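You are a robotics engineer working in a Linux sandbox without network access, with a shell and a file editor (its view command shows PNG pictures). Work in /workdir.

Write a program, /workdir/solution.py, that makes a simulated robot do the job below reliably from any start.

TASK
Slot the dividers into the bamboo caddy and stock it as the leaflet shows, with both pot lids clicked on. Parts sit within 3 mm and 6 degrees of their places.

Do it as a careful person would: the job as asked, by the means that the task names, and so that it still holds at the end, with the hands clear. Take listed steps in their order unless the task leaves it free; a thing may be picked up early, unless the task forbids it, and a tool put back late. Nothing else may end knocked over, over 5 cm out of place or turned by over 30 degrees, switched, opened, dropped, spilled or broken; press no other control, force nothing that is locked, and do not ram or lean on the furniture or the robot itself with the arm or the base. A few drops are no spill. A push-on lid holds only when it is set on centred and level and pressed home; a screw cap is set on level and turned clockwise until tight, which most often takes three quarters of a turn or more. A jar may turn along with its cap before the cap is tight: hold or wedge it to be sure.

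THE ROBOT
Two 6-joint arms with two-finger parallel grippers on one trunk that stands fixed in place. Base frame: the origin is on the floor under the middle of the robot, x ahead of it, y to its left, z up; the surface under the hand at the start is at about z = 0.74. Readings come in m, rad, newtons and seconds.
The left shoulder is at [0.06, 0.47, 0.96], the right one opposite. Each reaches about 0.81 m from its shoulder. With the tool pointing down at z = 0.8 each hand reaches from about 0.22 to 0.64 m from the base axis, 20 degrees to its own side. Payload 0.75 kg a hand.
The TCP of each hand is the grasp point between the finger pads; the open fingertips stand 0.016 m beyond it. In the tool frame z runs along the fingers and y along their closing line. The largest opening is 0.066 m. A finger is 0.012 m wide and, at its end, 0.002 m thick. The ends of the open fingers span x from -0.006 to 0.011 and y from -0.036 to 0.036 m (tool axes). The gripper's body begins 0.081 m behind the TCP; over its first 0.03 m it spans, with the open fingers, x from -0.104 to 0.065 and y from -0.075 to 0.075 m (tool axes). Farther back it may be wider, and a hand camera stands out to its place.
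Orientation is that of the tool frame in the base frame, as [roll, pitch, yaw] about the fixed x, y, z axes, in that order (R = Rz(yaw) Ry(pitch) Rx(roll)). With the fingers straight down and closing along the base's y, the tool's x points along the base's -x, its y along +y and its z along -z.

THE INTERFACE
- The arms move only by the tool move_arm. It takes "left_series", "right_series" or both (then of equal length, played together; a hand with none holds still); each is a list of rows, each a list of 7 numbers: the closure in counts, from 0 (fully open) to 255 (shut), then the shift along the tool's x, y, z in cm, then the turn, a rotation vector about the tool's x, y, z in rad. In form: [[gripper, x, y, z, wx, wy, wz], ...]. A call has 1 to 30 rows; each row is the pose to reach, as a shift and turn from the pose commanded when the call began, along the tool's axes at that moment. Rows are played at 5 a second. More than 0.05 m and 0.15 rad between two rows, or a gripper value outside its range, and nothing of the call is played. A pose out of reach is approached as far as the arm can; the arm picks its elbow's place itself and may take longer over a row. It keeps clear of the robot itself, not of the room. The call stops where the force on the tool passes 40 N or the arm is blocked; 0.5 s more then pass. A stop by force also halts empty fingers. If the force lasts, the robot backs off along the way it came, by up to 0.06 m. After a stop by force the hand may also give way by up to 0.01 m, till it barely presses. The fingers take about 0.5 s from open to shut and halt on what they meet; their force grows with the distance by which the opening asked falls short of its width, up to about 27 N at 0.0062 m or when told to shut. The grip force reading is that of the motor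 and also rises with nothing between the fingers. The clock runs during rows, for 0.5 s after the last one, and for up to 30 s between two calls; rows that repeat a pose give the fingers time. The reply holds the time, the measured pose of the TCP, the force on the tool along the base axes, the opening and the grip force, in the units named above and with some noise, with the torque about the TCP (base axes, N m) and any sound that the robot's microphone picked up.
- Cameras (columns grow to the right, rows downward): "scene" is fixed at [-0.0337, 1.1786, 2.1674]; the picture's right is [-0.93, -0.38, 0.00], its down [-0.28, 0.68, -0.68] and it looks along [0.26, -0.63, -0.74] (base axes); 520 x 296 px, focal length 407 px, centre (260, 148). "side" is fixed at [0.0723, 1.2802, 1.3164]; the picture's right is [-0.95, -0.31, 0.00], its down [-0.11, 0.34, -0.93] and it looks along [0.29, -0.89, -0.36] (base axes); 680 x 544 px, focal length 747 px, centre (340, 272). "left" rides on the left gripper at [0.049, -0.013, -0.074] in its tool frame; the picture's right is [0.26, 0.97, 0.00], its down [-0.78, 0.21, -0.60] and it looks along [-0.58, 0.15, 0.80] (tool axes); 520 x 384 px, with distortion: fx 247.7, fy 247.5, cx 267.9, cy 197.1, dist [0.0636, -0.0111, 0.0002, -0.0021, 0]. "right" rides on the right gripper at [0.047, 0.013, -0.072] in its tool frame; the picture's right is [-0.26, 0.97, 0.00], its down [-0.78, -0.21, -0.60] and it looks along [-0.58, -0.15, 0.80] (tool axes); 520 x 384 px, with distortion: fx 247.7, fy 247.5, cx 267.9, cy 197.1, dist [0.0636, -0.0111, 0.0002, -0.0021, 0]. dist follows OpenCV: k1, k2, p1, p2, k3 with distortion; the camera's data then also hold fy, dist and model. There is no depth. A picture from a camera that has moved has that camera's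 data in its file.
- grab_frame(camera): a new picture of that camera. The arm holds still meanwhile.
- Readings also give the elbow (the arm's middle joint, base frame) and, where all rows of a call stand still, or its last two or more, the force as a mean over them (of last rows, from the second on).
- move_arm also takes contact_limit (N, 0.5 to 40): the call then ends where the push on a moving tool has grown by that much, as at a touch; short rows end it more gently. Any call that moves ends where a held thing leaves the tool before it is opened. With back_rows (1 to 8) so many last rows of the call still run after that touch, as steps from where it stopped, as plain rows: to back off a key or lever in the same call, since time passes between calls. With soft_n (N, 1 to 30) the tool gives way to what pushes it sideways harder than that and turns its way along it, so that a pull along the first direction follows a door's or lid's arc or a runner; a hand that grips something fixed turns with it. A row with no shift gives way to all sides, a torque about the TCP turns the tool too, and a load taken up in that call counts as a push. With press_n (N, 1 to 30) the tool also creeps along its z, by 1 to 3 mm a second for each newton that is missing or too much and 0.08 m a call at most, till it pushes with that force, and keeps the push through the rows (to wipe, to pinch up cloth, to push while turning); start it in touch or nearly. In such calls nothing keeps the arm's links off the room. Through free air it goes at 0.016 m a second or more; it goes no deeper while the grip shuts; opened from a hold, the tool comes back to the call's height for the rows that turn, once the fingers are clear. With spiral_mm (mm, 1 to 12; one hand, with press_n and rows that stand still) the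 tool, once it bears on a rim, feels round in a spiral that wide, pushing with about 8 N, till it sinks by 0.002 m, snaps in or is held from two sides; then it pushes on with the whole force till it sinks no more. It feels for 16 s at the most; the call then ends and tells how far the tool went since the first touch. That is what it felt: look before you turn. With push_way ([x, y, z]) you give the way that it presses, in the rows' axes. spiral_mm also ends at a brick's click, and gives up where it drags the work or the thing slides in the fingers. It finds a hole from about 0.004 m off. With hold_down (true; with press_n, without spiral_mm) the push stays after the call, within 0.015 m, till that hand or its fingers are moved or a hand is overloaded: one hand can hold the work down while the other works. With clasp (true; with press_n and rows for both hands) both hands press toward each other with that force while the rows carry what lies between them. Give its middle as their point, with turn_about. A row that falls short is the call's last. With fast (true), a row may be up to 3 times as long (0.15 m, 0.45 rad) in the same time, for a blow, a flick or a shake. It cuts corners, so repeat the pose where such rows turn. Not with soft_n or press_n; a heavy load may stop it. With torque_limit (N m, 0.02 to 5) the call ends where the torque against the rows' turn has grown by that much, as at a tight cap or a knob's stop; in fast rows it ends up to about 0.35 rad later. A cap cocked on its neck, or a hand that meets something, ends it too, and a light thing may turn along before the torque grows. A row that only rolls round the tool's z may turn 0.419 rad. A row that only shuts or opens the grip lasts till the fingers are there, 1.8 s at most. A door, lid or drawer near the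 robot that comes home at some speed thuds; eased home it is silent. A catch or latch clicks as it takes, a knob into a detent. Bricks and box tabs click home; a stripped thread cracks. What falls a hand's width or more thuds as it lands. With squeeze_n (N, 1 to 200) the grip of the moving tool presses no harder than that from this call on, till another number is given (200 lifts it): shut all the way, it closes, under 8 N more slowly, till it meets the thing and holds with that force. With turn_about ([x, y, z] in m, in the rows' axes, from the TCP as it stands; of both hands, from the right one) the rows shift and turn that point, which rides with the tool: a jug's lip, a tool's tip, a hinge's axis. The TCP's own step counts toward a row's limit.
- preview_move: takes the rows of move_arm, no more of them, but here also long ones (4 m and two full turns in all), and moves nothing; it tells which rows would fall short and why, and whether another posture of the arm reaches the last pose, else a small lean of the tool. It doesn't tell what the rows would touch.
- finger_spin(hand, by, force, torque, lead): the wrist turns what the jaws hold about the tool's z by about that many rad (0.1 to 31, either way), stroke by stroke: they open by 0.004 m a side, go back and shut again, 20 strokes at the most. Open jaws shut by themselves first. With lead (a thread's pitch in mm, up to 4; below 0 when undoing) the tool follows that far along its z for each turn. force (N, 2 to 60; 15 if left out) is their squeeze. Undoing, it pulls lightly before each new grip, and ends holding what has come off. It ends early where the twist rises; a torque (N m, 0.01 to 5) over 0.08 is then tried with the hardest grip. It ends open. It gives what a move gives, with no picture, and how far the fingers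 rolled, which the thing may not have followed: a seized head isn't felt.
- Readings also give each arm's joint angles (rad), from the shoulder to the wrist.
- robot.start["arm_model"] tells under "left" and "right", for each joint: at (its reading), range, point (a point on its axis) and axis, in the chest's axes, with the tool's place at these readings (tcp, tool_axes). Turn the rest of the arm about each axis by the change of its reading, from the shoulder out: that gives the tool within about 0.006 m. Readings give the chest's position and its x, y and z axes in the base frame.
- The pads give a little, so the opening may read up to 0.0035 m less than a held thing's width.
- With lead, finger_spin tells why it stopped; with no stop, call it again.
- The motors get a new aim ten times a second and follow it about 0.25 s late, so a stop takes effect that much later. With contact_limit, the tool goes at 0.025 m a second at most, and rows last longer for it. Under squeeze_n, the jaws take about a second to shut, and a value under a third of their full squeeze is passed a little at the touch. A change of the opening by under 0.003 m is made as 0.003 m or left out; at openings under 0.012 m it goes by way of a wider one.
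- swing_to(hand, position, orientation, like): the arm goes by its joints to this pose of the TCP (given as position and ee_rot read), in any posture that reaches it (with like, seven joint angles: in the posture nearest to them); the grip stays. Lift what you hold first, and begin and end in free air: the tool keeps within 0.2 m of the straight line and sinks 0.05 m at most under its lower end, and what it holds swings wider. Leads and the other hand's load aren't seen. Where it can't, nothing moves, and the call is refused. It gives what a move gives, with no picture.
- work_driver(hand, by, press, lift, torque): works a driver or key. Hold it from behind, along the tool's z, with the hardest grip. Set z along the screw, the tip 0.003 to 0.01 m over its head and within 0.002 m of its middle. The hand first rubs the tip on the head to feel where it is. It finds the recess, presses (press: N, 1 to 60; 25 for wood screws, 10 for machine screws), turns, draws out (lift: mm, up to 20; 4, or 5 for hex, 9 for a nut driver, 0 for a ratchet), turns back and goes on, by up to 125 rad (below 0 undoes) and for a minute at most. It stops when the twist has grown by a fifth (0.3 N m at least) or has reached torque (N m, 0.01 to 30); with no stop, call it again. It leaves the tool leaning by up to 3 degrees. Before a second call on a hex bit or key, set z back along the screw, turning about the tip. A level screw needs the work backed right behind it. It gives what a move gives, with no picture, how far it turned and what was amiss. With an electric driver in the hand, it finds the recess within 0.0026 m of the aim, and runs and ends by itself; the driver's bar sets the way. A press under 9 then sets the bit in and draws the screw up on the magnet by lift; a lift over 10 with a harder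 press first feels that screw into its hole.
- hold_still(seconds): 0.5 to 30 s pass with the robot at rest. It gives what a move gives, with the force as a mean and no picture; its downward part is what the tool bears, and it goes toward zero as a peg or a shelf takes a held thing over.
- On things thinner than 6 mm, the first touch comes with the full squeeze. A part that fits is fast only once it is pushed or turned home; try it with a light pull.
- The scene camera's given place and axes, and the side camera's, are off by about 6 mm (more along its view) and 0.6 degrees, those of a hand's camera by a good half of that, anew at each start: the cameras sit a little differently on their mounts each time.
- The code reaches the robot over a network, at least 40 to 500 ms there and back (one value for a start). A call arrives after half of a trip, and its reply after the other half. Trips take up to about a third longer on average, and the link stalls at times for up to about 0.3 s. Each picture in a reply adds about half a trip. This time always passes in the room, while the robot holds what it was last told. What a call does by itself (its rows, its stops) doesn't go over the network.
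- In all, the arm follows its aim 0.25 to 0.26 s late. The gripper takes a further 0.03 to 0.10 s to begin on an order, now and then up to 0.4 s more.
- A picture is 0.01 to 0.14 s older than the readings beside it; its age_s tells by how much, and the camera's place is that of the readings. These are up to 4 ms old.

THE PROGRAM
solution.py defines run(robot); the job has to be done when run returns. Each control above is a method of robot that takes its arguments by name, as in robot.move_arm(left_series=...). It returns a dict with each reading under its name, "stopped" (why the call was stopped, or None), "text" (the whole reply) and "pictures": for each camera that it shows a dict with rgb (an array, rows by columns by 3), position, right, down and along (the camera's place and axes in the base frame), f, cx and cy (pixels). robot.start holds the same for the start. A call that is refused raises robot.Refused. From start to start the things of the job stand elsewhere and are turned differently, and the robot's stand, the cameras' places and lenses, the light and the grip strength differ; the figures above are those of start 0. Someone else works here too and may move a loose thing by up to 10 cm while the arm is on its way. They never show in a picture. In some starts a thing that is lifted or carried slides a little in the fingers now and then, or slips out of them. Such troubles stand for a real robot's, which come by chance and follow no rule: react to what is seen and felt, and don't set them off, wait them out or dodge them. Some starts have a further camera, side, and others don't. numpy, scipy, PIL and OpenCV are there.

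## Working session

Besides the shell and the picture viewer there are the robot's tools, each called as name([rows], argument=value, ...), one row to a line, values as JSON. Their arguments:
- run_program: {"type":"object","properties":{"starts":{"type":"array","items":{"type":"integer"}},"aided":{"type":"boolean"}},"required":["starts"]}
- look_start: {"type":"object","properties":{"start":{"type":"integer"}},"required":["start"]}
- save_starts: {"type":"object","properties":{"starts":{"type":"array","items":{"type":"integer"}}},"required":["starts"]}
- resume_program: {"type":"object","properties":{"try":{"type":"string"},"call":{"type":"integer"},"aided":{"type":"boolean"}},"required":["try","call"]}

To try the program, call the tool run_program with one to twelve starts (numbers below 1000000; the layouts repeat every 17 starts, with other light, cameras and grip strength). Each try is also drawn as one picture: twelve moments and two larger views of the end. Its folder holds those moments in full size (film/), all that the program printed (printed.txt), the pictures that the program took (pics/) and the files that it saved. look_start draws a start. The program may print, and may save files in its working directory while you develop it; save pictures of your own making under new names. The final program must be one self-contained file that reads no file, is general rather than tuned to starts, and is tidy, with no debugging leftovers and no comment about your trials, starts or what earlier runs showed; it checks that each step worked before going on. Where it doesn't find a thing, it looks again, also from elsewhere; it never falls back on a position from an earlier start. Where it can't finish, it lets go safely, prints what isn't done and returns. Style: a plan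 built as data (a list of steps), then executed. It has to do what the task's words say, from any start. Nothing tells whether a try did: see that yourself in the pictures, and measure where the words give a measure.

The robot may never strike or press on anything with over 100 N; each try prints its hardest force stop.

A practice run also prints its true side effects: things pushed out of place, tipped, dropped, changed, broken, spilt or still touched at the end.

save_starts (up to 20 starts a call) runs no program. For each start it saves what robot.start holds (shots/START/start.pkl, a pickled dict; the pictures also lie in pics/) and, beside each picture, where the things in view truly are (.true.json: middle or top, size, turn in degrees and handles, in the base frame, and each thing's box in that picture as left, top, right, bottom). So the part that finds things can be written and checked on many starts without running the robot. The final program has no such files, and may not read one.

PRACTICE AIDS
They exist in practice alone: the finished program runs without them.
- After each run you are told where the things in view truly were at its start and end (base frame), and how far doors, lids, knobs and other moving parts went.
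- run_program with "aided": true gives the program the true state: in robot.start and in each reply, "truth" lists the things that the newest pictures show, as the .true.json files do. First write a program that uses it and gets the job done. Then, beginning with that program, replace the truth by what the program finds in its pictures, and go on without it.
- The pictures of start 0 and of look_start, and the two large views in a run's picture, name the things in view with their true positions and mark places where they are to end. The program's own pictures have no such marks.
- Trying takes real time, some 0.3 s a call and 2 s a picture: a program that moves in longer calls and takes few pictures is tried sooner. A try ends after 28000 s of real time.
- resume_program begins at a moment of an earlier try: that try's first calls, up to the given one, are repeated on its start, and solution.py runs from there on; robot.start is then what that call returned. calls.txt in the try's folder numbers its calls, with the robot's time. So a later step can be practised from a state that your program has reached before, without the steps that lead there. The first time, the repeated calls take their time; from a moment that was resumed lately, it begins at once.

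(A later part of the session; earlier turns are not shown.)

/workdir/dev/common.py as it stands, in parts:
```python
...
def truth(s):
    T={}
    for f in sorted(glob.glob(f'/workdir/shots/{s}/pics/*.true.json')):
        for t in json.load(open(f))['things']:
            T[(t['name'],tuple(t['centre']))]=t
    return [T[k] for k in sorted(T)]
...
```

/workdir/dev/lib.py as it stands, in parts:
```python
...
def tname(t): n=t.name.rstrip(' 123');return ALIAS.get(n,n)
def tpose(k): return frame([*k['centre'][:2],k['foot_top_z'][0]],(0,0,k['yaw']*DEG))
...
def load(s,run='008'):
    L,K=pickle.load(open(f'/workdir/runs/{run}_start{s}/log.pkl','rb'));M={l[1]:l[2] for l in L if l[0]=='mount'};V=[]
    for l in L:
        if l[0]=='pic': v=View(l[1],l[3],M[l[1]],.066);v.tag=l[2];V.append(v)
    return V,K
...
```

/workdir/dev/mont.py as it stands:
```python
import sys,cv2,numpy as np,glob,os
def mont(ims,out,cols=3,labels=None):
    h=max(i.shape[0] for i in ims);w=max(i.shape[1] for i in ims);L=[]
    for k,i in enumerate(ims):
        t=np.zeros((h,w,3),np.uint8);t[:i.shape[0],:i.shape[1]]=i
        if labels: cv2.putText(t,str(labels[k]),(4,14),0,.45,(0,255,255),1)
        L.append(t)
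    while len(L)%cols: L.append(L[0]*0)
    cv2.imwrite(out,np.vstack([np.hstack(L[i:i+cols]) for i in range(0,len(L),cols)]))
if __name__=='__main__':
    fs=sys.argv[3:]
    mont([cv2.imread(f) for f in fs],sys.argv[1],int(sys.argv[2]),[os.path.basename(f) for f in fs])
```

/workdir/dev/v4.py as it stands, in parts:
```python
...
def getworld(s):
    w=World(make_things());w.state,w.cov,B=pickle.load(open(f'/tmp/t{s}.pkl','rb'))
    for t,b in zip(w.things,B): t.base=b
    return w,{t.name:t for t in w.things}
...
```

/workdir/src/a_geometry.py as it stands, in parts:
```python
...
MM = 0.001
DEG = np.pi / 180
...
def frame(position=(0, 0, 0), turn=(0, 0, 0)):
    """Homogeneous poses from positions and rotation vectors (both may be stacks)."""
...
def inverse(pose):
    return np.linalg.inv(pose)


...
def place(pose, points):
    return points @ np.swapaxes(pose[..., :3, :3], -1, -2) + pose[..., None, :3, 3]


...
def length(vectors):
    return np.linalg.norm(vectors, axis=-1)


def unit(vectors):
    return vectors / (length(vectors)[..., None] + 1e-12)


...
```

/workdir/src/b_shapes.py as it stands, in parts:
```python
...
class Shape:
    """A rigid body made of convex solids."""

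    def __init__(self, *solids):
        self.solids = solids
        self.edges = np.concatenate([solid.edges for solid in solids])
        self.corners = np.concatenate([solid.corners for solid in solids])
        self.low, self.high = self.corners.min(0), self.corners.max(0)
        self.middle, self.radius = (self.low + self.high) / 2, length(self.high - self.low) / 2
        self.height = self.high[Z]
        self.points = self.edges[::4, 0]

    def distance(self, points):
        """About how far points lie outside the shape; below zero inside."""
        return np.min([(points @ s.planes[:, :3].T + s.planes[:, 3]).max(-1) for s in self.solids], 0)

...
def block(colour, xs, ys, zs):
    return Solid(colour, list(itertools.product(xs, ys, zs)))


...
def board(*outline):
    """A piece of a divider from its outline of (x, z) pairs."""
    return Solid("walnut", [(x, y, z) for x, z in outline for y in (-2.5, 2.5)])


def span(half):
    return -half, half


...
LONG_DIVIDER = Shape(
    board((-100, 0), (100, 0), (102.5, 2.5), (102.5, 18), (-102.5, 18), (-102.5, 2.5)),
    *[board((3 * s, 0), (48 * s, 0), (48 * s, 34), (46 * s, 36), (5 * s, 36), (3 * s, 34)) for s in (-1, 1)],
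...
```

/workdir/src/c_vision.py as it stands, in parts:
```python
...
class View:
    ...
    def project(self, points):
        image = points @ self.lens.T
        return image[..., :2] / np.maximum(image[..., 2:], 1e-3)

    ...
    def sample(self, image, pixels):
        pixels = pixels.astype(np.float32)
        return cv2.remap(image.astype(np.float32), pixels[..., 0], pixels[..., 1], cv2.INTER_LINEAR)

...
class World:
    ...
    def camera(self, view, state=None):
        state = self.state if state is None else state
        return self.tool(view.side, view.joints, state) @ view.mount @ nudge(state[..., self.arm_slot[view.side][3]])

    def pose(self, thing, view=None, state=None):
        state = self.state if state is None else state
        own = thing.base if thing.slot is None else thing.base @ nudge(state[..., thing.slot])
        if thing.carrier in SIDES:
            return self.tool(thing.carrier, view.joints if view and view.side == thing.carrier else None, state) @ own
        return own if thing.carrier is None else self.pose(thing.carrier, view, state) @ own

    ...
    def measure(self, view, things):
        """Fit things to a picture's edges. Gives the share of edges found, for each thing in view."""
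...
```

```bash
cd /workdir; cat dev/collect.py; cat dev/lib.py
```

```text
import pickle,time
def pose_of(r,h):
    T=frame(r[h+'_position']);T[:3,:3]=Rotation.from_euler('xyz',r[h+'_ee_rot']).as_matrix();return T
def cam_of(p):
    T=frame(p['position']);T[:3,:3]=Rotation.from_matrix(np.array([p['right'],p['down'],p['along']]).T).as_matrix();return T
FR=np.array([.12,1.0,.3,.25,.3,.3])*DEG
class A:
    def __init__(s,robot,h,log):
        s.r=robot;s.h=h;s.log=log;s.X=inverse(pose_of(robot.start,h))@cam_of(robot.start['pictures'][h])
        T=pose_of(robot.start,h);T[2,3]+=.03;q=backward(h,T)
        r=robot.swing_to(hand=h,position=T[:3,3].tolist(),orientation=Rotation.from_matrix(T[:3,:3]).as_euler('xyz').tolist(),like=[q[0],q[1],0,*q[2:]])
        s.aim=q;s.q=backward(h,pose_of(r,h));s.c=np.array([0,1.4,.1,0,0,0])*DEG;s.way=np.zeros(6)
    def go(s,goal):
        d=goal-s.q;s.way=np.where(np.abs(d)>.002,np.sign(d),s.way);g=goal+s.way*FR-s.c
        n=1
        while True:
            Q=np.linspace(s.aim,g,n+1);T=forward(s.h,Q);st=step_of(inverse(T[:-1])@T[1:])
            if length(st[:,:3]).max()<.045 and length(st[:,3:]).max()<.14: break
            n+=1
        T=np.concatenate([T,T[-1:],T[-1:]])
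        for i in range(0,len(T)-1,20):
            rows=step_of(inverse(T[i])@T[i+1:i+21])*[100,100,100,1,1,1]
            if length(rows[:,3:]).max()>3.0: print('big turn')
            r=s.r.move_arm(**{s.h+'_series':[[0,*map(float,x)] for x in rows]})
            if r['stopped']: print(r['stopped'])
        s.aim=g;s.q=backward(s.h,pose_of(r,s.h));s.log.append(('move',s.h,goal,g,s.q,s.way,r['time']))
        if np.abs(s.q-goal).max()>3*DEG: print('off',s.h,np.degrees(s.q-goal).round(1),np.degrees(goal).round(),r['text'][:200])
    def go2(s,goal):
        if np.abs(goal-s.q).max()>2.2: s.go((goal+s.q)/2)
        s.go(goal)
    def look(s,tag,p,dist,az,pitch,zmin):
        hd,ti,sp,far=combinations(np.arange(12)*30*DEG,np.array([0,15,30,45])*DEG,np.arange(24)*15*DEG,[1,1.15,1.3,1.5])
        T=tool_turn(hd,ti,sp);C=T@s.X;ray=C[:,:3,:3]@unit(np.array([0,-.35,1]));T[:,:3,3]=p-dist*far[:,None]*ray-C[:,:3,3]
        q=backward(s.h,T);want=np.array([np.sin(pitch)*np.cos(az),np.sin(pitch)*np.sin(az),-np.cos(pitch)])
        low=place(T,np.array([[0,.036,.016],[0,-.036,.016],[.065,0,-.07],[-.104,0,-.09]]))
        ok=np.all((q>JOINT_LOW)&(q<JOINT_HIGH),1)&(low[...,2].min(1)>zmin)&((low[...,0]-.6*(low[...,2]-.74)).max(1)<max(.55,p[0]))&(T[:,0,3]>.17)&(length(T[:,:2,3]-shoulder_of(s.h)[:2])>.17)
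        cost=length(ray-want)+.7*far+.3*ti+.05*np.abs(q-s.q).max(1)+1e3*~ok;k=cost.argmin()
        if not ok[k]: print('no view',s.h,tag,p);return
        s.go2(q[k]);r=s.r.grab_frame(camera=s.h);s.log.append(('pic',s.h,tag,r['pictures'][s.h],s.q,r.get('truth')))
        return r
    def park(s): s.go2(backward(s.h,frame((.25,.5*SIDES[s.h],1.05))@tool_turn(0,0)))
def run(robot):
    log=[('start',robot.start)];arms={h:A(robot,h,log) for h in SIDES};known={}
    def note(r):
        t=r.get('truth') if r else None
        for x in (t['things'] if isinstance(t,dict) else t or []): known[x['name'],tuple(np.round(x['centre'],2))]=x
    note(robot.start)
    try:
        for a in arms.values():
            a.park();r=robot.hold_still(seconds=1.);a.X=inverse(pose_of(r,a.h))@cam_of(robot.grab_frame(camera=a.h)['pictures'][a.h]);log.append(('mount',a.h,a.X))
        for h,a in arms.items():
            sg=SIDES[h]
            for turn,ys in((1,(.42,.12)),(-1,(.12,.42))):
                for y in ys:
                    for x in(.32,.58):
                        d=np.array([x,y*sg])-shoulder_of(h)[:2]
                        note(a.look('survey',np.array([x,y*sg,.76]),.38,np.arctan2(d[1],d[0])*.6+turn*50*DEG,25*DEG,.93))
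            a.park()
        c=[v for k,v in known.items() if 'caddy' in k[0]][0]['centre']
        for h,a in arms.items():
            d=np.array(c[:2])-shoulder_of(h)[:2]
            for t in(-120,-45,45,120): a.look('caddy',np.array(c),.22,np.arctan2(d[1],d[0])+t*DEG,30*DEG,.875)
            done=[]
            for k,v in sorted(known.items(),key=lambda k:k[0][1][1]*SIDES[h]):
                p=np.array(v['centre']);d=p[:2]-shoulder_of(h)[:2]
                if 'caddy' in k[0] or 'leaf' in k[0] or 'rest' in k[0] or p[1]*SIDES[h]<=0: continue
                i=len(done);done.append(k)
                for t in((-80,80) if 'pot' in k[0] and 'lid' not in k[0] or 'mini' in k[0] else (50*(-1)**i,)):
                    a.look(k[0],p,.18,np.arctan2(d[1],d[0])+t*DEG,(45 if abs(t)==80 else 15)*DEG,.865)
            a.park()
    finally:
        pickle.dump((log,list(known.values())),open('log.pkl','wb'))
import sys,pickle,time,glob,os
sys.path.insert(0,'/workdir/dev')
for _f in sorted(glob.glob('/workdir/src/*.py')): exec(compile(open(_f).read(),_f,'exec'))
from mont import mont
np.set_printoptions(precision=2,suppress=True,linewidth=170)
ALIAS={'caddy':'bamboo caddy','shampoo':'mini shampoo','conditioner':'mini conditioner','shower gel':'mini shower gel','lotion':'mini lotion','pad pot':'cotton pad pot','lid':'pot lid','long rest':'slotted rest','short rest':'slotted rest'}
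def tname(t): n=t.name.rstrip(' 123');return ALIAS.get(n,n)
def tpose(k): return frame([*k['centre'][:2],k['foot_top_z'][0]],(0,0,k['yaw']*DEG))
def nearest(K,t,pose):
    c=[k for k in K if k['name']==tname(t)]
    return min(c,key=lambda k:length(np.array(k['centre'][:2])-pose[:2,3])) if c else None
def load(s,run='008'):
    L,K=pickle.load(open(f'/workdir/runs/{run}_start{s}/log.pkl','rb'));M={l[1]:l[2] for l in L if l[0]=='mount'};V=[]
    for l in L:
        if l[0]=='pic': v=View(l[1],l[3],M[l[1]],.066);v.tag=l[2];V.append(v)
    return V,K
def draw(w,v,things=None,k=1,gain=120):
    im=cv2.resize(np.clip(v.rgb[...,::-1]*gain,0,255).astype(np.uint8),None,fx=k,fy=k,interpolation=cv2.INTER_CUBIC)
    hand=v.hand;back=inverse(w.camera(v))
    poses={t:back@w.pose(t,v) for t in w.found()+[hand]}
    for t in things or poses:
        e=Edges(v,t,poses,back[:3,Z],np.zeros((6,6)))
        if e.count:
            e.match(np.zeros(6),0)
            for p,g in zip(e.pixel,e.weight.sum(1)): cv2.circle(im,tuple(((p+.5)*k-.5).round().astype(int).tolist()),0 if k<3 else 1,(0,255,0) if g>.34 else (0,0,255),-1)
    return im
```

```bash
cd /workdir; cat dev/v1.py dev/v3.py dev/v4.py dev/v6.py dev/common.py dev/mont.py; cat shots/0/pics/*scene.true.json | head -c 3000
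```

```text
from lib import *
def calibrate(V,verbose=True):
    w=World(make_things());T={t.name:t for t in w.things};c=T['caddy']
    S=[v for v in V if v.tag=='survey'];C=[v for v in V if v.tag=='caddy']
    fs=[w.find_fingers([v for v in S if v.side==h]) for h in SIDES];P0=w.cov.copy()
    if verbose: print(fs,[w.state[w.arm_slot[h][3]]*1e3 for h in SIDES])
    sc,p=w.locate(c,S);w.put(c,p,spread(15,.3,.05,4))
    if verbose: print('caddy',round(sc,2),p[:2,3],yaw_of(p)/DEG)
    def shown(v):
        u=v.project(place(inverse(w.camera(v))@w.pose(c),c.shape.points));m=np.pad(v.clear,1)
        return m[np.clip(u[:,1]+1,0,v.size[1]+1).astype(int),np.clip(u[:,0]+1,0,v.size[0]+1).astype(int)].mean()/length(w.camera(v)[:3,3]-w.pose(c)[:3,3])**.5
    for rnd in range(2):
        if rnd: p=w.pose(c);w.cov=P0.copy();w.put(c,p,spread(8,.3,.05,2))
        o=[]
        for v in sorted(S+C,key=shown,reverse=True):
            r=w.measure(v,[c]);o.append(v.side[0]+v.tag[0]+'%d'%(100*r.get(c,0)))
        if verbose: print(' ',*o);print('  ',w.pose(c)[:3,3]*1e3,round(yaw_of(w.pose(c))/DEG,1),[(w.state[w.arm_slot[h][0]]/DEG) for h in SIDES])
    return w,T,S,C
if __name__=='__main__':
    s=int(sys.argv[1]);t0=time.time();V,K=load(s)
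    w,T,S,C=calibrate(V);print(round(time.time()-t0),[(k['centre'],k['yaw']) for k in K if 'caddy' in k['name']])
    mont([draw(w,v) for v in C+S[4:5]],'../pics/a.png',3)
from v1 import *
ON=spread(5,.2,.05,5)
def survey(V,K,verbose=True):
    w,T,S,C=calibrate(V,False);out=[]
    for t in w.things[1:]:
        if t.kind=='rest':
            D=[x for x in w.things if x.name.startswith(t.name.split()[0]+' div')]
            P=np.array([w.pose(d) for d in D]);p=P[length(P[:,:3,3]-P[:,:3,3].mean(0)).argmin()].copy();p[2,3]=TABLE_Z;sc=0
        else: sc,p=w.locate(t,S+C)
        if t.kind=='divider': p[2,3]+=REST_FLOOR*MM
        w.put(t,p,ON*(3 if t.kind=='leaflet' else 1));k=nearest(K,t,p)
        out.append('%s %.2f %s'%(t.name,sc,'%d'%(1e3*length(p[:2,3]-k['centre'][:2])) if k else '?'))
    if verbose: print(', '.join(out))
    sup={}
    for v in S+C+[v for v in V if v not in S+C]:
        for t,x in w.measure(v,[t for t in w.things if t.kind!='leaflet']).items(): sup.setdefault(t.name,[]).append(x)
    if verbose:
        for t in w.things:
            p=w.pose(t);k=nearest(K,t,p)
            if k: print('  ',t.name,(p[:2,3]-k['centre'][:2])*1e3,round(wrap(yaw_of(p)/DEG-k['yaw'],90 if t.kind=='box' else 180),1) if t.kind not in('bottle','pot','lid') else '',np.percentile(sup.get(t.name,[0]),[10,50,90]),len(sup.get(t.name,[])))
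    return w,T,S,C
if __name__=='__main__':
    s=int(sys.argv[1]);t0=time.time();V,K=load(s);w,T,S,C=survey(V,K);print(round(time.time()-t0))
    pickle.dump((w.state,w.cov,[t.base for t in w.things]),open(f'/tmp/w{s}.pkl','wb'))
from v1 import *
def truthworld(s):
    V,K=load(s);w,T,S,C=calibrate(V,False);used=[]
    kc=[k for k in K if 'caddy' in k['name']][0];d=w.pose(T['caddy'])[:3,3]-tpose(kc)[:3,3];d[2]=0
    if abs(wrap(yaw_of(w.pose(T['caddy']))-kc['yaw']*DEG))>1: T['caddy'].base=w.pose(T['caddy'])@about(Z,np.pi);w.put(T['caddy'],T['caddy'].base,spread(3,.2,.05,1))
    for t in w.things[1:]:
        c=[k for k in K if k['name']==tname(t) and id(k) not in used and (t.kind!='rest' or (k['size'][0]>.1)==(t.name[0]=='l'))]
        if c: used.append(id(c[0]));w.put(t,frame(d*(t.kind!='leaflet'))@tpose(c[0]),spread(5,.2,.05,2))
    for i in range(1):
        for v in V: w.measure(v,[t for t in w.found() if t.kind!='leaflet'])
    pickle.dump((w.state,w.cov,[t.base for t in w.things]),open(f'/tmp/t{s}.pkl','wb'))
def getworld(s):
    w=World(make_things());w.state,w.cov,B=pickle.load(open(f'/tmp/t{s}.pkl','rb'))
    for t,b in zip(w.things,B): t.base=b
    return w,{t.name:t for t in w.things}
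if __name__=='__main__': truthworld(int(sys.argv[1]))
from v4 import *
def crop(w,v,t,k=3,R=None):
    im=draw(w,v,[t],k,150);u=v.project(place(inverse(w.camera(v))@w.pose(t,v),t.shape.middle[None]))[0]
    im=np.pad(im,((400,400),(400,400),(0,0)));x,y=(u*k+400).astype(int);return im[y-190:y+190,x-190:x+190]
if __name__=='__main__':
    ims=[]
    for s,names in((0,('lid 1','swab pot','pad pot','shampoo')),(5,('lid 2','swab pot','pad pot','lotion')),(10,('long divider','short divider 2','bath cube box','shower gel'))):
        V,K=load(s);w,T=getworld(s)
        for n in names:
            t=T[n];c=[v for v in V if v.tag==tname(t)];v=min(c,key=lambda v:length(v.project(place(inverse(w.camera(v))@w.pose(t),t.shape.middle[None]))[0]-(267,110)))
            ims.append(crop(w,v,t,4 if t.kind in('lid','pot') else 3))
    mont(ims,'../pics/a.png',4)
import json,glob,pickle
import numpy as np
def truth(s):
    T={}
    for f in sorted(glob.glob(f'/workdir/shots/{s}/pics/*.true.json')):
        for t in json.load(open(f))['things']:
            T[(t['name'],tuple(t['centre']))]=t
    return [T[k] for k in sorted(T)]
def start(s):
    return pickle.load(open(f'/workdir/shots/{s}/start.pkl','rb'))
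import sys,cv2,numpy as np,glob,os
def mont(ims,out,cols=3,labels=None):
    h=max(i.shape[0] for i in ims);w=max(i.shape[1] for i in ims);L=[]
    for k,i in enumerate(ims):
        t=np.zeros((h,w,3),np.uint8);t[:i.shape[0],:i.shape[1]]=i
        if labels: cv2.putText(t,str(labels[k]),(4,14),0,.45,(0,255,255),1)
        L.append(t)
    while len(L)%cols: L.append(L[0]*0)
    cv2.imwrite(out,np.vstack([np.hstack(L[i:i+cols]) for i in range(0,len(L),cols)]))
if __name__=='__main__':
    fs=sys.argv[3:]
    mont([cv2.imread(f) for f in fs],sys.argv[1],int(sys.argv[2]),[os.path.basename(f) for f in fs])
{"time_s": 0.0, "things": [{"name": "bamboo caddy", "centre": [0.489, 0.038, 0.762], "size": [0.217, 0.116, 0.044], "yaw": 99.0, "tilt": 0, "foot_top_z": [0.74, 0.784], "box": [232, 134, 267, 178]}, {"name": "long divider", "centre": [0.291, 0.063, 0.764], "size": [0.205, 0.005, 0.036], "yaw": -89.0, "tilt": 0, "foot_top_z": [0.746, 0.782], "box": [281, 161, 294, 190]}, {"name": "short divider", "centre": [0.28, 0.272, 0.764], "size": [0.103, 0.005, 0.036], "yaw": -121.0, "tilt": 0, "foot_top_z": [0.746, 0.782], "box": [265, 199, 285, 217]}, {"name": "short divider", "centre": [0.314, 0.251, 0.764], "size": [0.103, 0.005, 0.036], "yaw": -121.0, "tilt": 0, "foot_top_z": [0.746, 0.782], "box": [259, 193, 279, 210]}, {"name": "short divider", "centre": [0.349, 0.231, 0.764], "size": [0.103, 0.005, 0.036], "yaw": -121.0, "tilt": 0, "foot_top_z": [0.746, 0.782], "box": [253, 187, 273, 204]}, {"name": "mini shampoo", "centre": [0.395, -0.171, 0.785], "size": [0.038, 0.038, 0.09], "yaw": 46.0, "tilt": 0, "foot_top_z": [0.74, 0.83]}, {"name": "mini conditioner", "centre": [0.519, -0.362, 0.785], "size": [0.038, 0.038, 0.09], "yaw": 123.0, "tilt": 0, "foot_top_z": [0.74, 0.83], "box":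 [271, 89, 279, 103]}, {"name": "mini shower gel", "centre": [0.42, -0.313, 0.785], "size": [0.038, 0.038, 0.09], "yaw": -63.0, "tilt": 0, "foot_top_z": [0.74, 0.83]}, {"name": "mini lotion", "centre": [0.492, -0.219, 0.785], "size": [0.038, 0.038, 0.09], "yaw": 17.0, "tilt": 0, "foot_top_z": [0.74, 0.83]}, {"name": "swab pot", "centre": [0.308, 0.453, 0.769], "size": [0.04, 0.04, 0.058], "yaw": 145.0, "tilt": 0, "foot_top_z": [0.74, 0.798], "box": [247, 233, 257, 250]}, {"name": "cotton pad pot", "centre": [0.542, 0.272, 0.769], "size": [0.04, 0.04, 0.058], "yaw": -177.0, "tilt": 0, "foot_top_z": [0.74, 0.798], "box": [213, 181, 223, 196]}, {"name": "shower cap box", "centre": [0.357, -0.003, 0.77], "size": [0.04, 0.04, 0.06], "yaw": -101.0, "tilt": 0, "foot_top_z": [0.74, 0.8], "box": [275, 147, 287, 164]}, {"name": "bath cube box", "centre": [0.337, -0.358, 0.77], "size": [0.04, 0.04, 0.06], "yaw": 175.0, "tilt": 0, "foot_top_z": [0.74, 0.8], "box": [303, 101, 314, 116]}, {"name": "pot lid", "centre": [0.485, 0.474, 0.754], "size": [0.041, 0.041, 0.028], "yaw": -179.0, "tilt": 0, "foot_top_z": [0.74, 0.768], "box": [204, 229, 214, 238]}, {"name": "pot lid", "centre": [0.369, 0.365, 0.754], "size": [0.041, 0.041, 0.028], "yaw": 98.0, "tilt": 0, "foot_top_z": [0.74, 0.768], "box": [242, 216, 252, 226]}, {"name": "slotted rest", "centre": [0.291, 0.063, 0.748], "size": [0.12, 0.044, 0.016], "yaw": -89.0, "tilt": 0, "foot_top_z": [0.74, 0.756], "box": [280, 162, 297, 185]}]}
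```

View /workdir/start0/pics/000_side.png

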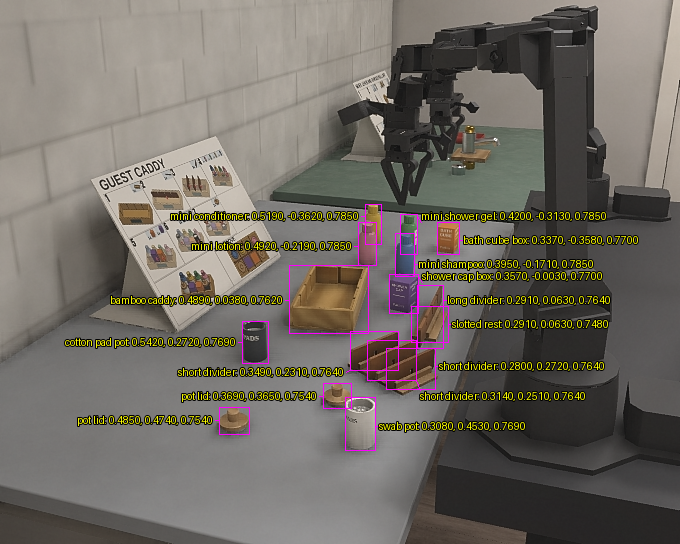

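```bash
cd /workdir/dev; cat > plan0.py <<'E'
from lib import *
from common import truth
ims=[]
COL={'bamboo caddy':(60,150,200),'long divider':(30,60,120),'short divider':(30,60,120),'mini shampoo':(220,120,60),'mini conditioner':(40,220,240),'mini shower gel':(60,180,60),'mini lotion':(180,140,250),'swab pot':(255,255,255),'cotton pad pot':(0,0,0),'shower cap box':(200,60,150),'bath cube box':(30,140,255),'pot lid':(120,170,210),'slotted rest':(140,190,220)}
for s in range(17):
    im=np.full((270,480,3),150,np.uint8);k=380
    P=lambda p:(int(240-p[1]*k),int(270-(p[0]-.1)*k))
    for sg in(1,-1):
        for r in(.6,.7): cv2.circle(im,P((.06,.47*sg)),int(r*k),(120,120,120),1)
    for t in sorted(truth(s),key=lambda t:-t['size'][0]*t['size'][1]):
        T=tpose(t);a,b=t['size'][0]/2,t['size'][1]/2
        c=COL.get(t['name'],(230,230,230))
        if 'mini' in t['name'] or 'pot' in t['name']: cv2.circle(im,P(T[:3,3]),int(a*k),c,-1)
        else: cv2.fillConvexPoly(im,np.array([P(p) for p in place(T,np.array([[a,b,0],[a,-b,0],[-a,-b,0],[-a,b,0]]))]),c)
        if 'caddy' in t['name']: cv2.circle(im,P(place(T,np.array([[0,-b,0]]))[0]),4,(80,80,0),-1)
    ims.append(im)
mont(ims,'../pics/a.png',4,list(range(17)))
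E
python plan0.py
```

```text
(no output)
```

View /workdir/pics/a.png

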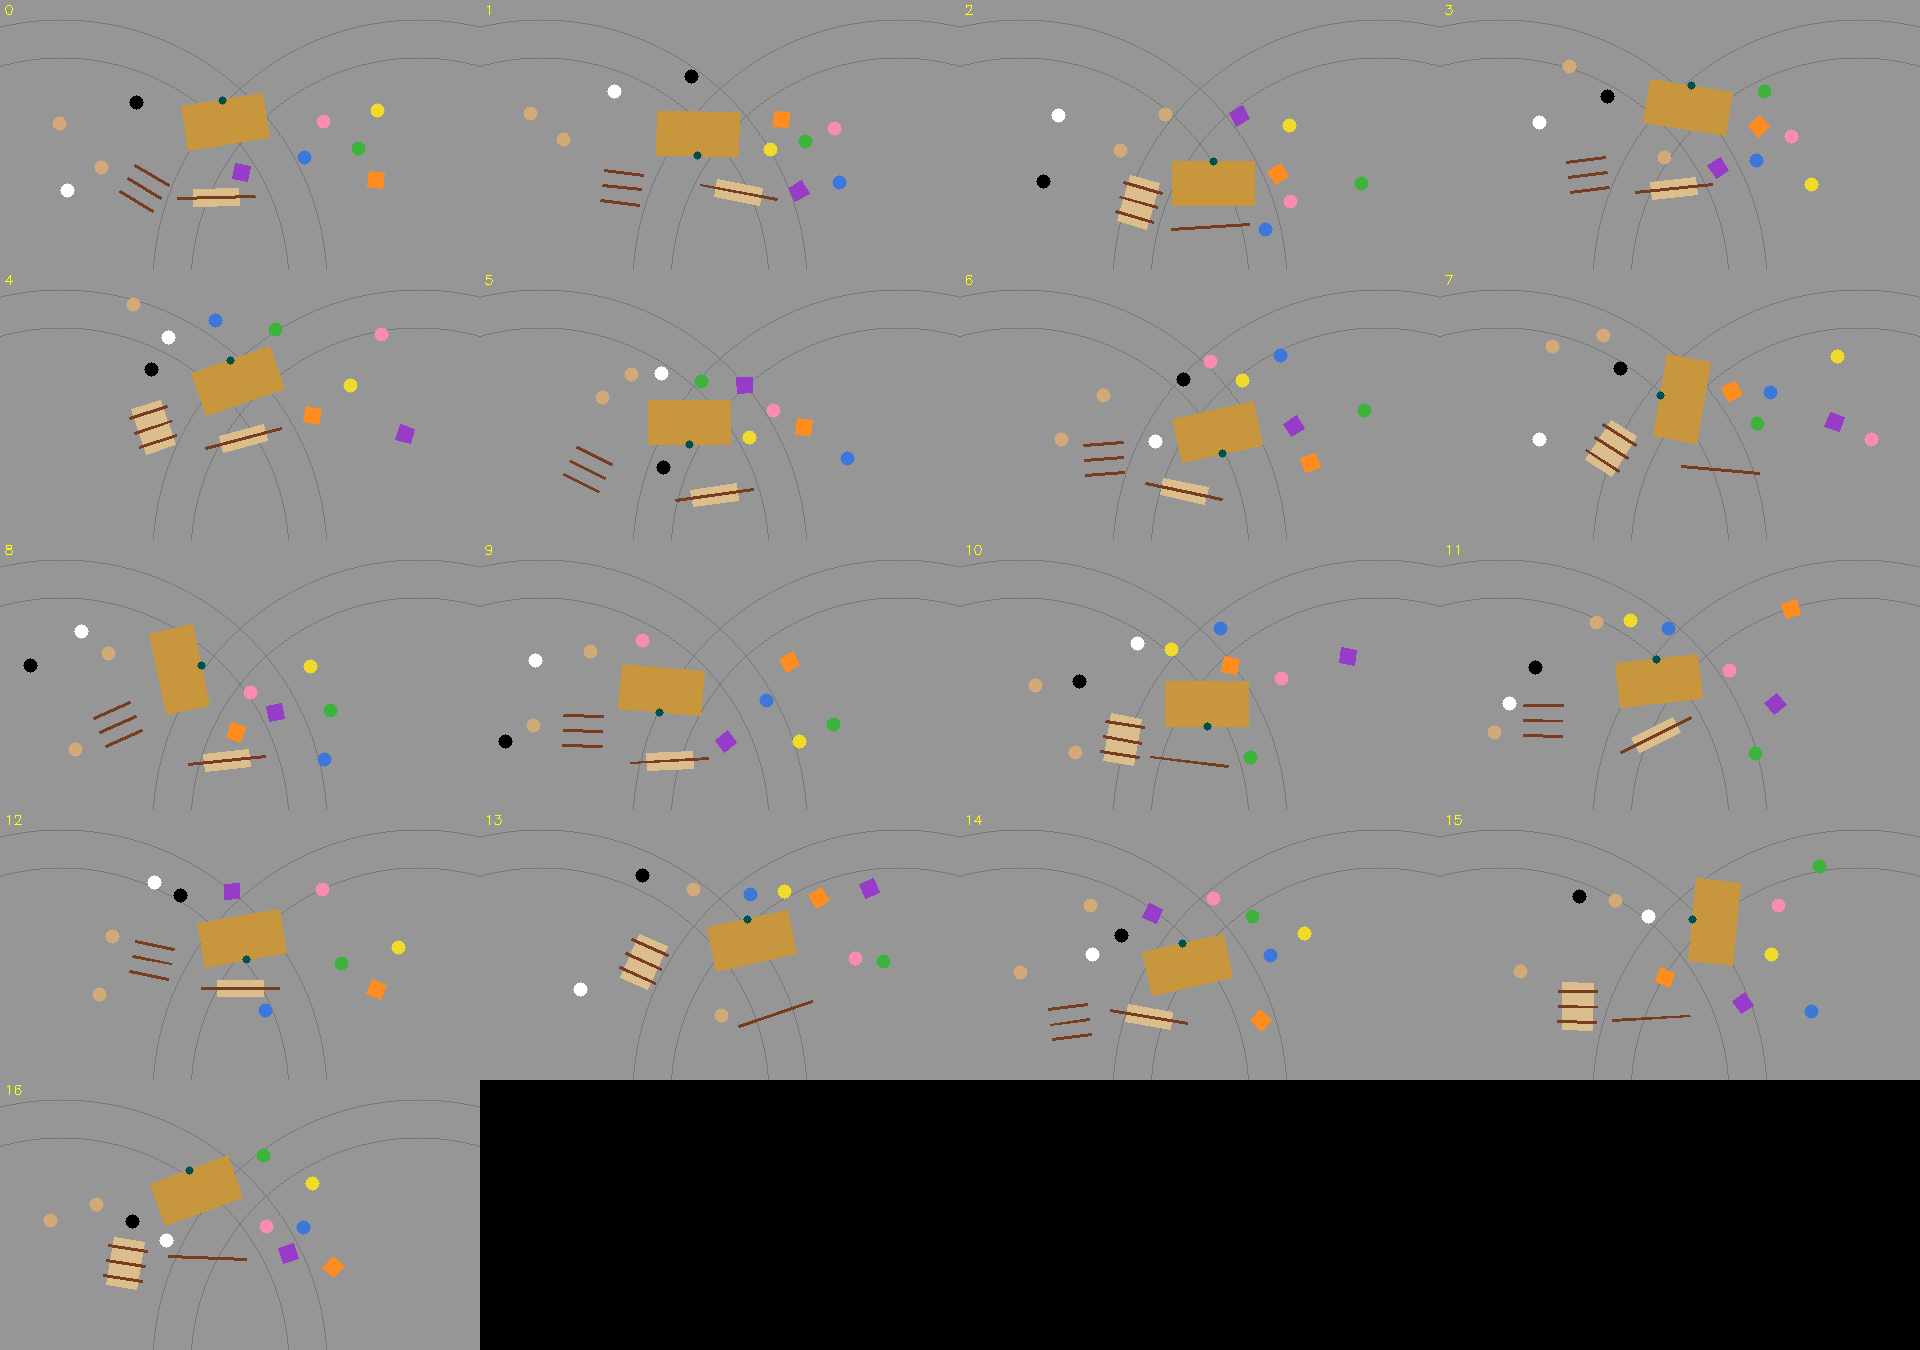

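```bash
cd /workdir/dev; ls /tmp/t*.pkl; cat > v10.py <<'E'
from v4 import *
ims=[];rows=[]
for s in (0,5,7,10):
    V,K=load(s);w,T=getworld(s);c=T['caddy'];row=[]
    xs,zs=np.meshgrid(np.arange(-60,60,.5),np.arange(44,0,-.5))
    for sg in(-1,1):
        P=np.dstack([xs*-sg,np.full(xs.shape,58*sg),zs])*MM;best=[]
        for v in V:
            C=inverse(w.camera(v))@w.pose(c);o=inverse(C)[:3,3]-P.mean((0,1));u=v.project(place(C,P))
            if v.sample(v.clear,u).mean()>.9: best.append((sg*o[1]/length(o)**2,v.sample(v.rgb,u)))
        best.sort(key=lambda b:-b[0]);row+=[b[1] for b in best[:2]]
        print(s,sg,[(round(b[0],1),np.median(b[1][34:54,90:150],(0,1))) for b in best[:2]])
    for n in('shampoo','lotion','swab pot','pad pot'):
        t=T[n];a,zs2=np.meshgrid(np.arange(240)*1.5*DEG,np.linspace(66,0,88));r=t.shape.high[0]
        P=np.dstack([r*np.cos(a),r*np.sin(a),zs2*MM]);acc=0;ws=1e-9
        for v in V:
            C=inverse(w.camera(v))@w.pose(t);o=inverse(C)[:3,3]-P;u=v.project(place(C,P))
            wt=(np.maximum(o[...,0]*np.cos(a)+o[...,1]*np.sin(a),0)/length(o)**2)**4*v.sample(v.clear,u)*(place(C,P)[...,2]>0)
            acc=acc+v.sample(v.rgb,u)*wt[...,None];ws=ws+wt
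        row.append(acc/ws[...,None])
    ims+=[np.clip(r[...,::-1]*150,0,255).astype(np.uint8) for r in row]
mont(ims,'../pics/a.png',8)
E
python v10.py
```

```text
/tmp/t0.pkl
/tmp/t10.pkl
/tmp/t15.pkl
/tmp/t3.pkl
/tmp/t4.pkl
/tmp/t5.pkl
/tmp/t7.pkl
0 -1 [(np.float64(0.5), array([0.54, 0.55, 0.5 ], dtype=float32)), (np.float64(0.1), array([0.73, 0.6 , 0.43], dtype=float32))]
0 1 [(np.float64(2.3), array([0.89, 0.69, 0.41], dtype=float32)), (np.float64(1.4), array([0.93, 0.74, 0.47], dtype=float32))]
5 -1 [(np.float64(1.3), array([0.62, 0.67, 0.64], dtype=float32)), (np.float64(1.3), array([0.7 , 0.76, 0.75], dtype=float32))]
5 1 [(np.float64(1.7), array([0.66, 0.53, 0.32], dtype=float32)), (np.float64(1.4), array([0.68, 0.55, 0.33], dtype=float32))]
7 -1 [(np.float64(2.5), array([0.37, 0.43, 0.41], dtype=float32)), (np.float64(1.7), array([0.44, 0.48, 0.45], dtype=float32))]
7 1 [(np.float64(2.3), array([1.44, 0.95, 0.6 ], dtype=float32)), (np.float64(1.6), array([0.66, 0.59, 0.41], dtype=float32))]
10 -1 [(np.float64(2.2), array([0.5 , 0.56, 0.55], dtype=float32)), (np.float64(1.3), array([0.75, 0.82, 0.81], dtype=float32))]
10 1 [(np.float64(1.2), array([0.68, 0.51, 0.33], dtype=float32)), (np.float64(1.0), array([0.68, 0.5 , 0.31], dtype=float32))]
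```

View /workdir/pics/a.png

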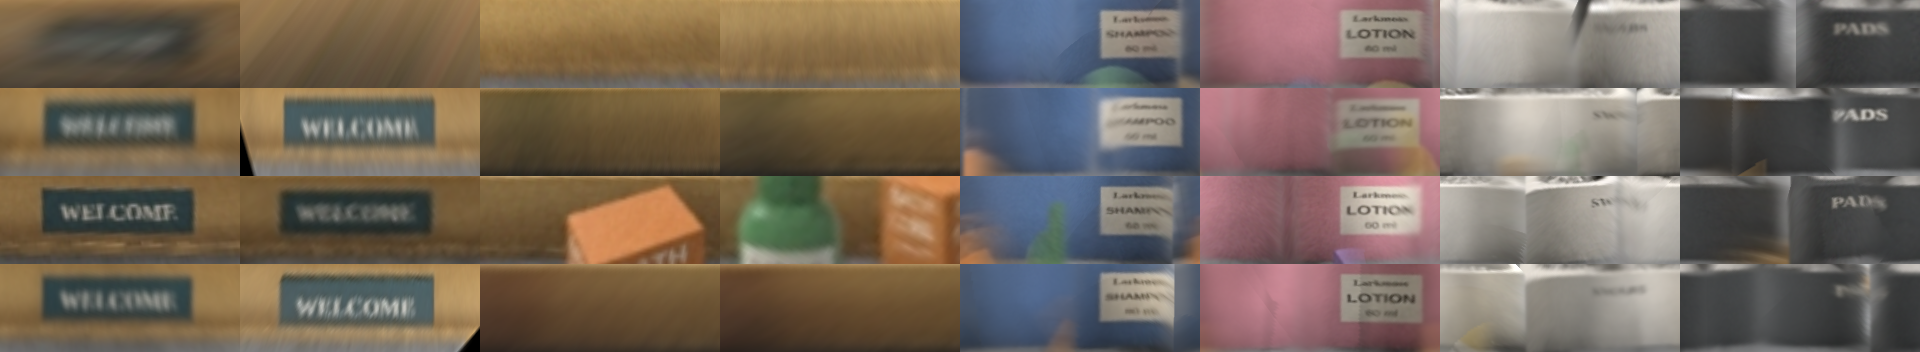

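```bash
cd /workdir; df -h . | tail -1; python - <<'E'
import re
p='src/b_shapes.py';s=open(p).read()
s=s.replace('''    board((-100, 0), (100, 0), (102.5, 2.5), (102.5, 18), (-102.5, 18), (-102.5, 2.5)),''','''    board((-100, 0), (100, 0), (102.5, 2.5), (102.5, 18), (-102.5, 18), (-102.5, 2.5)),''')
s=s.replace('''        self.edges = np.concatenate([solid.edges for solid in solids])
''','''        edges = np.concatenate([solid.edges for solid in solids])
        point, _, first, second = np.moveaxis(edges, 1, 0)
        beside = [self.distance(point + 0.2 * MM * unit(way)) > 0.02 * MM
                  for way in (first - 0.9 * (first * second).sum(1, keepdims=True) * second + 0.2 * second,
                              second - 0.9 * (first * second).sum(1, keepdims=True) * first + 0.2 * first)]
        self.edges = edges[beside[0] & beside[1]]
''') if 0 else s
open(p,'w').write(s)
E
cd dev; cat > v11.py <<'E'
from v6 import *
ims=[]
for s in (0,5,10,7):
    V,K=load(s);w,T=getworld(s)
    for n in('long divider','short divider 2'):
        t=T[n];c=[v for v in V if v.tag==tname(t)] or V
        v=min(c,key=lambda v:length(v.project(place(inverse(w.camera(v))@w.pose(t),t.shape.middle[None]))[0]-(267,110)))
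        ims.append(np.clip(v.rgb[:260,40:500,::-1]*150,0,255).astype(np.uint8))
mont(ims,'../pics/a.png',4)
E
python v11.py
```

```text
/dev/vda        252G  2.0G   80G   3% /
```

View /workdir/pics/a.png

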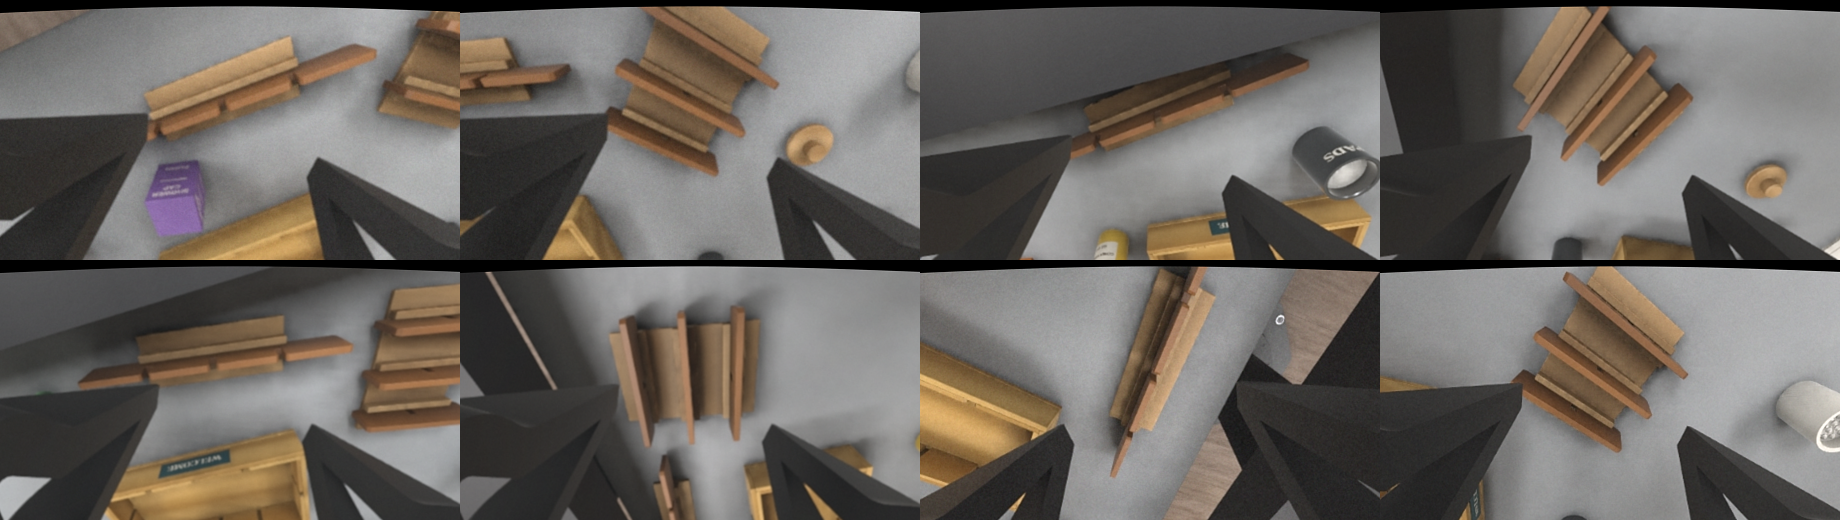

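```bash
cd /workdir; python - <<'E'
p='src/b_shapes.py';s=open(p).read()
s=s.replace('''        self.edges = np.concatenate([solid.edges for solid in solids])
''','''        edges = np.concatenate([solid.edges for solid in solids])
        for own, other in ((2, 3), (3, 2)):
            point, normal = edges[:, 0], edges[:, own]
            inward = unit(np.cross(normal, np.cross(normal, edges[:, other])))
            edges = edges[self.distance(point + 0.02 * MM * (normal + inward)) > 0]
        self.edges = edges
''')
s=s.replace('''    """A rigid body made of convex solids."""''','''    """A rigid body made of convex solids; the seams between them don't count as edges."""''')
open(p,'w').write(s)
E
cd dev; cat > v12.py <<'E'
from v4 import *
for s in (0,5,10,7,15,3):
    V,K=load(s);w,T=getworld(s);t=T['leaflet']
    t.shape=Shape(block('black',(-400,0),span(600),(-50,0)));t.colour='x';t.kind='platform'
    t.shape.edges[:,0,2]+=0
    t.shape=Shape(block('black',(-400,0),span(600),(0,50)))
    t.shape.edges=t.shape.edges[(t.shape.edges[:,0,0]>-1e-4)&(t.shape.edges[:,0,2]>.049)&(np.abs(t.shape.edges[:,0,1])<.4)]
    kc=[k for k in K if 'caddy' in k['name']][0];d=w.pose(T['caddy'])[:3,3]-tpose(kc)[:3,3]
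    w.put(t,frame((.18,0,.74)),np.array([.015,0,.015,0,0,.01]));o=[]
    for v in V:
        r=w.measure(v,[t])
        if r: o.append(round(r[t],1))
    print(s,w.pose(t)[:3,3]*1e3+[0,0,50],d*1e3,o)
E
python v12.py
```

```text
0 [191.61   0.   846.67] [-4.32  4.37  0.2 ] [1.0, 0.1, 1.0, 0.0, 0.1, 1.0, 1.0, 0.0, 1.0, 0.0, 1.0, 1.0, 1.0, 1.0, 1.0]
5 [179.65   0.   836.11] [ 3.53 -0.55  0.03] [0.3, 1.0, 1.0, 1.0, 1.0, 1.0, 0.0, 1.0, 1.0, 1.0, 0.2, 1.0, 1.0, 1.0, 1.0, 1.0, 1.0, 1.0, 1.0, 1.0]
10 [171.54   0.   835.61] [-5.86  1.88  0.16] [1.0, 1.0, 1.0, 1.0, 1.0, 1.0, 0.0, 1.0, 1.0, 0.0, 1.0, 1.0, 1.0, 1.0, 1.0, 1.0, 1.0, 1.0, 0.9, 1.0, 1.0]
7 [190.81   0.   845.98] [-2.9   0.34  0.41] [1.0, 0.2, 1.0, 0.0, 0.1, 1.0, 1.0, 0.0, 1.0, 1.0, 1.0, 1.0, 1.0, 1.0, 1.0]
15 [192.44   0.   847.43] [-4.8  -3.07  0.26] [1.0, 0.0, 1.0, 0.0, 0.1, 0.0, 1.0, 1.0, 0.0, 1.0, 0.0, 0.0, 1.0, 1.0, 0.0, 1.0, 1.0, 1.0]
3 [170.59   0.   835.72] [-5.9   1.93 -0.1 ] [0.0, 1.0, 1.0, 1.0, 1.0, 1.0, 1.0, 0.3, 1.0, 1.0, 1.0, 1.0, 1.0, 1.0, 1.0, 1.0, 1.0]
```

```bash
cd /workdir/dev; cat > v13.py <<'E'
from v4 import *
ims=[]
for s in (0,5):
    V,K=load(s);w,T=getworld(s);c=[]
    for v in V:
        im=np.clip(v.rgb[...,::-1]*200,0,255).astype(np.uint8).copy();n=0
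        for (x,z),col in(((.176,.836),(0,255,0)),((.195,.846),(0,0,255)),((.19,.74),(255,0,0))):
            P=place(inverse(w.camera(v)),np.array([[x,y,z] for y in np.arange(-.7,.7,.02)]));u=v.project(P[P[:,2]>.03])
            for p in u.astype(int):
                if 0<=p[0]<520 and 0<=p[1]<384 and v.clear[p[1],p[0]]: cv2.circle(im,tuple(p.tolist()),1,col,-1);n+=1
        c.append((n,im))
    c.sort(key=lambda a:-a[0]);ims+=[a[1] for a in c[:6:2]]
mont(ims,'../pics/a.png',3)
E
python v13.py
```

```text
(no output)
```

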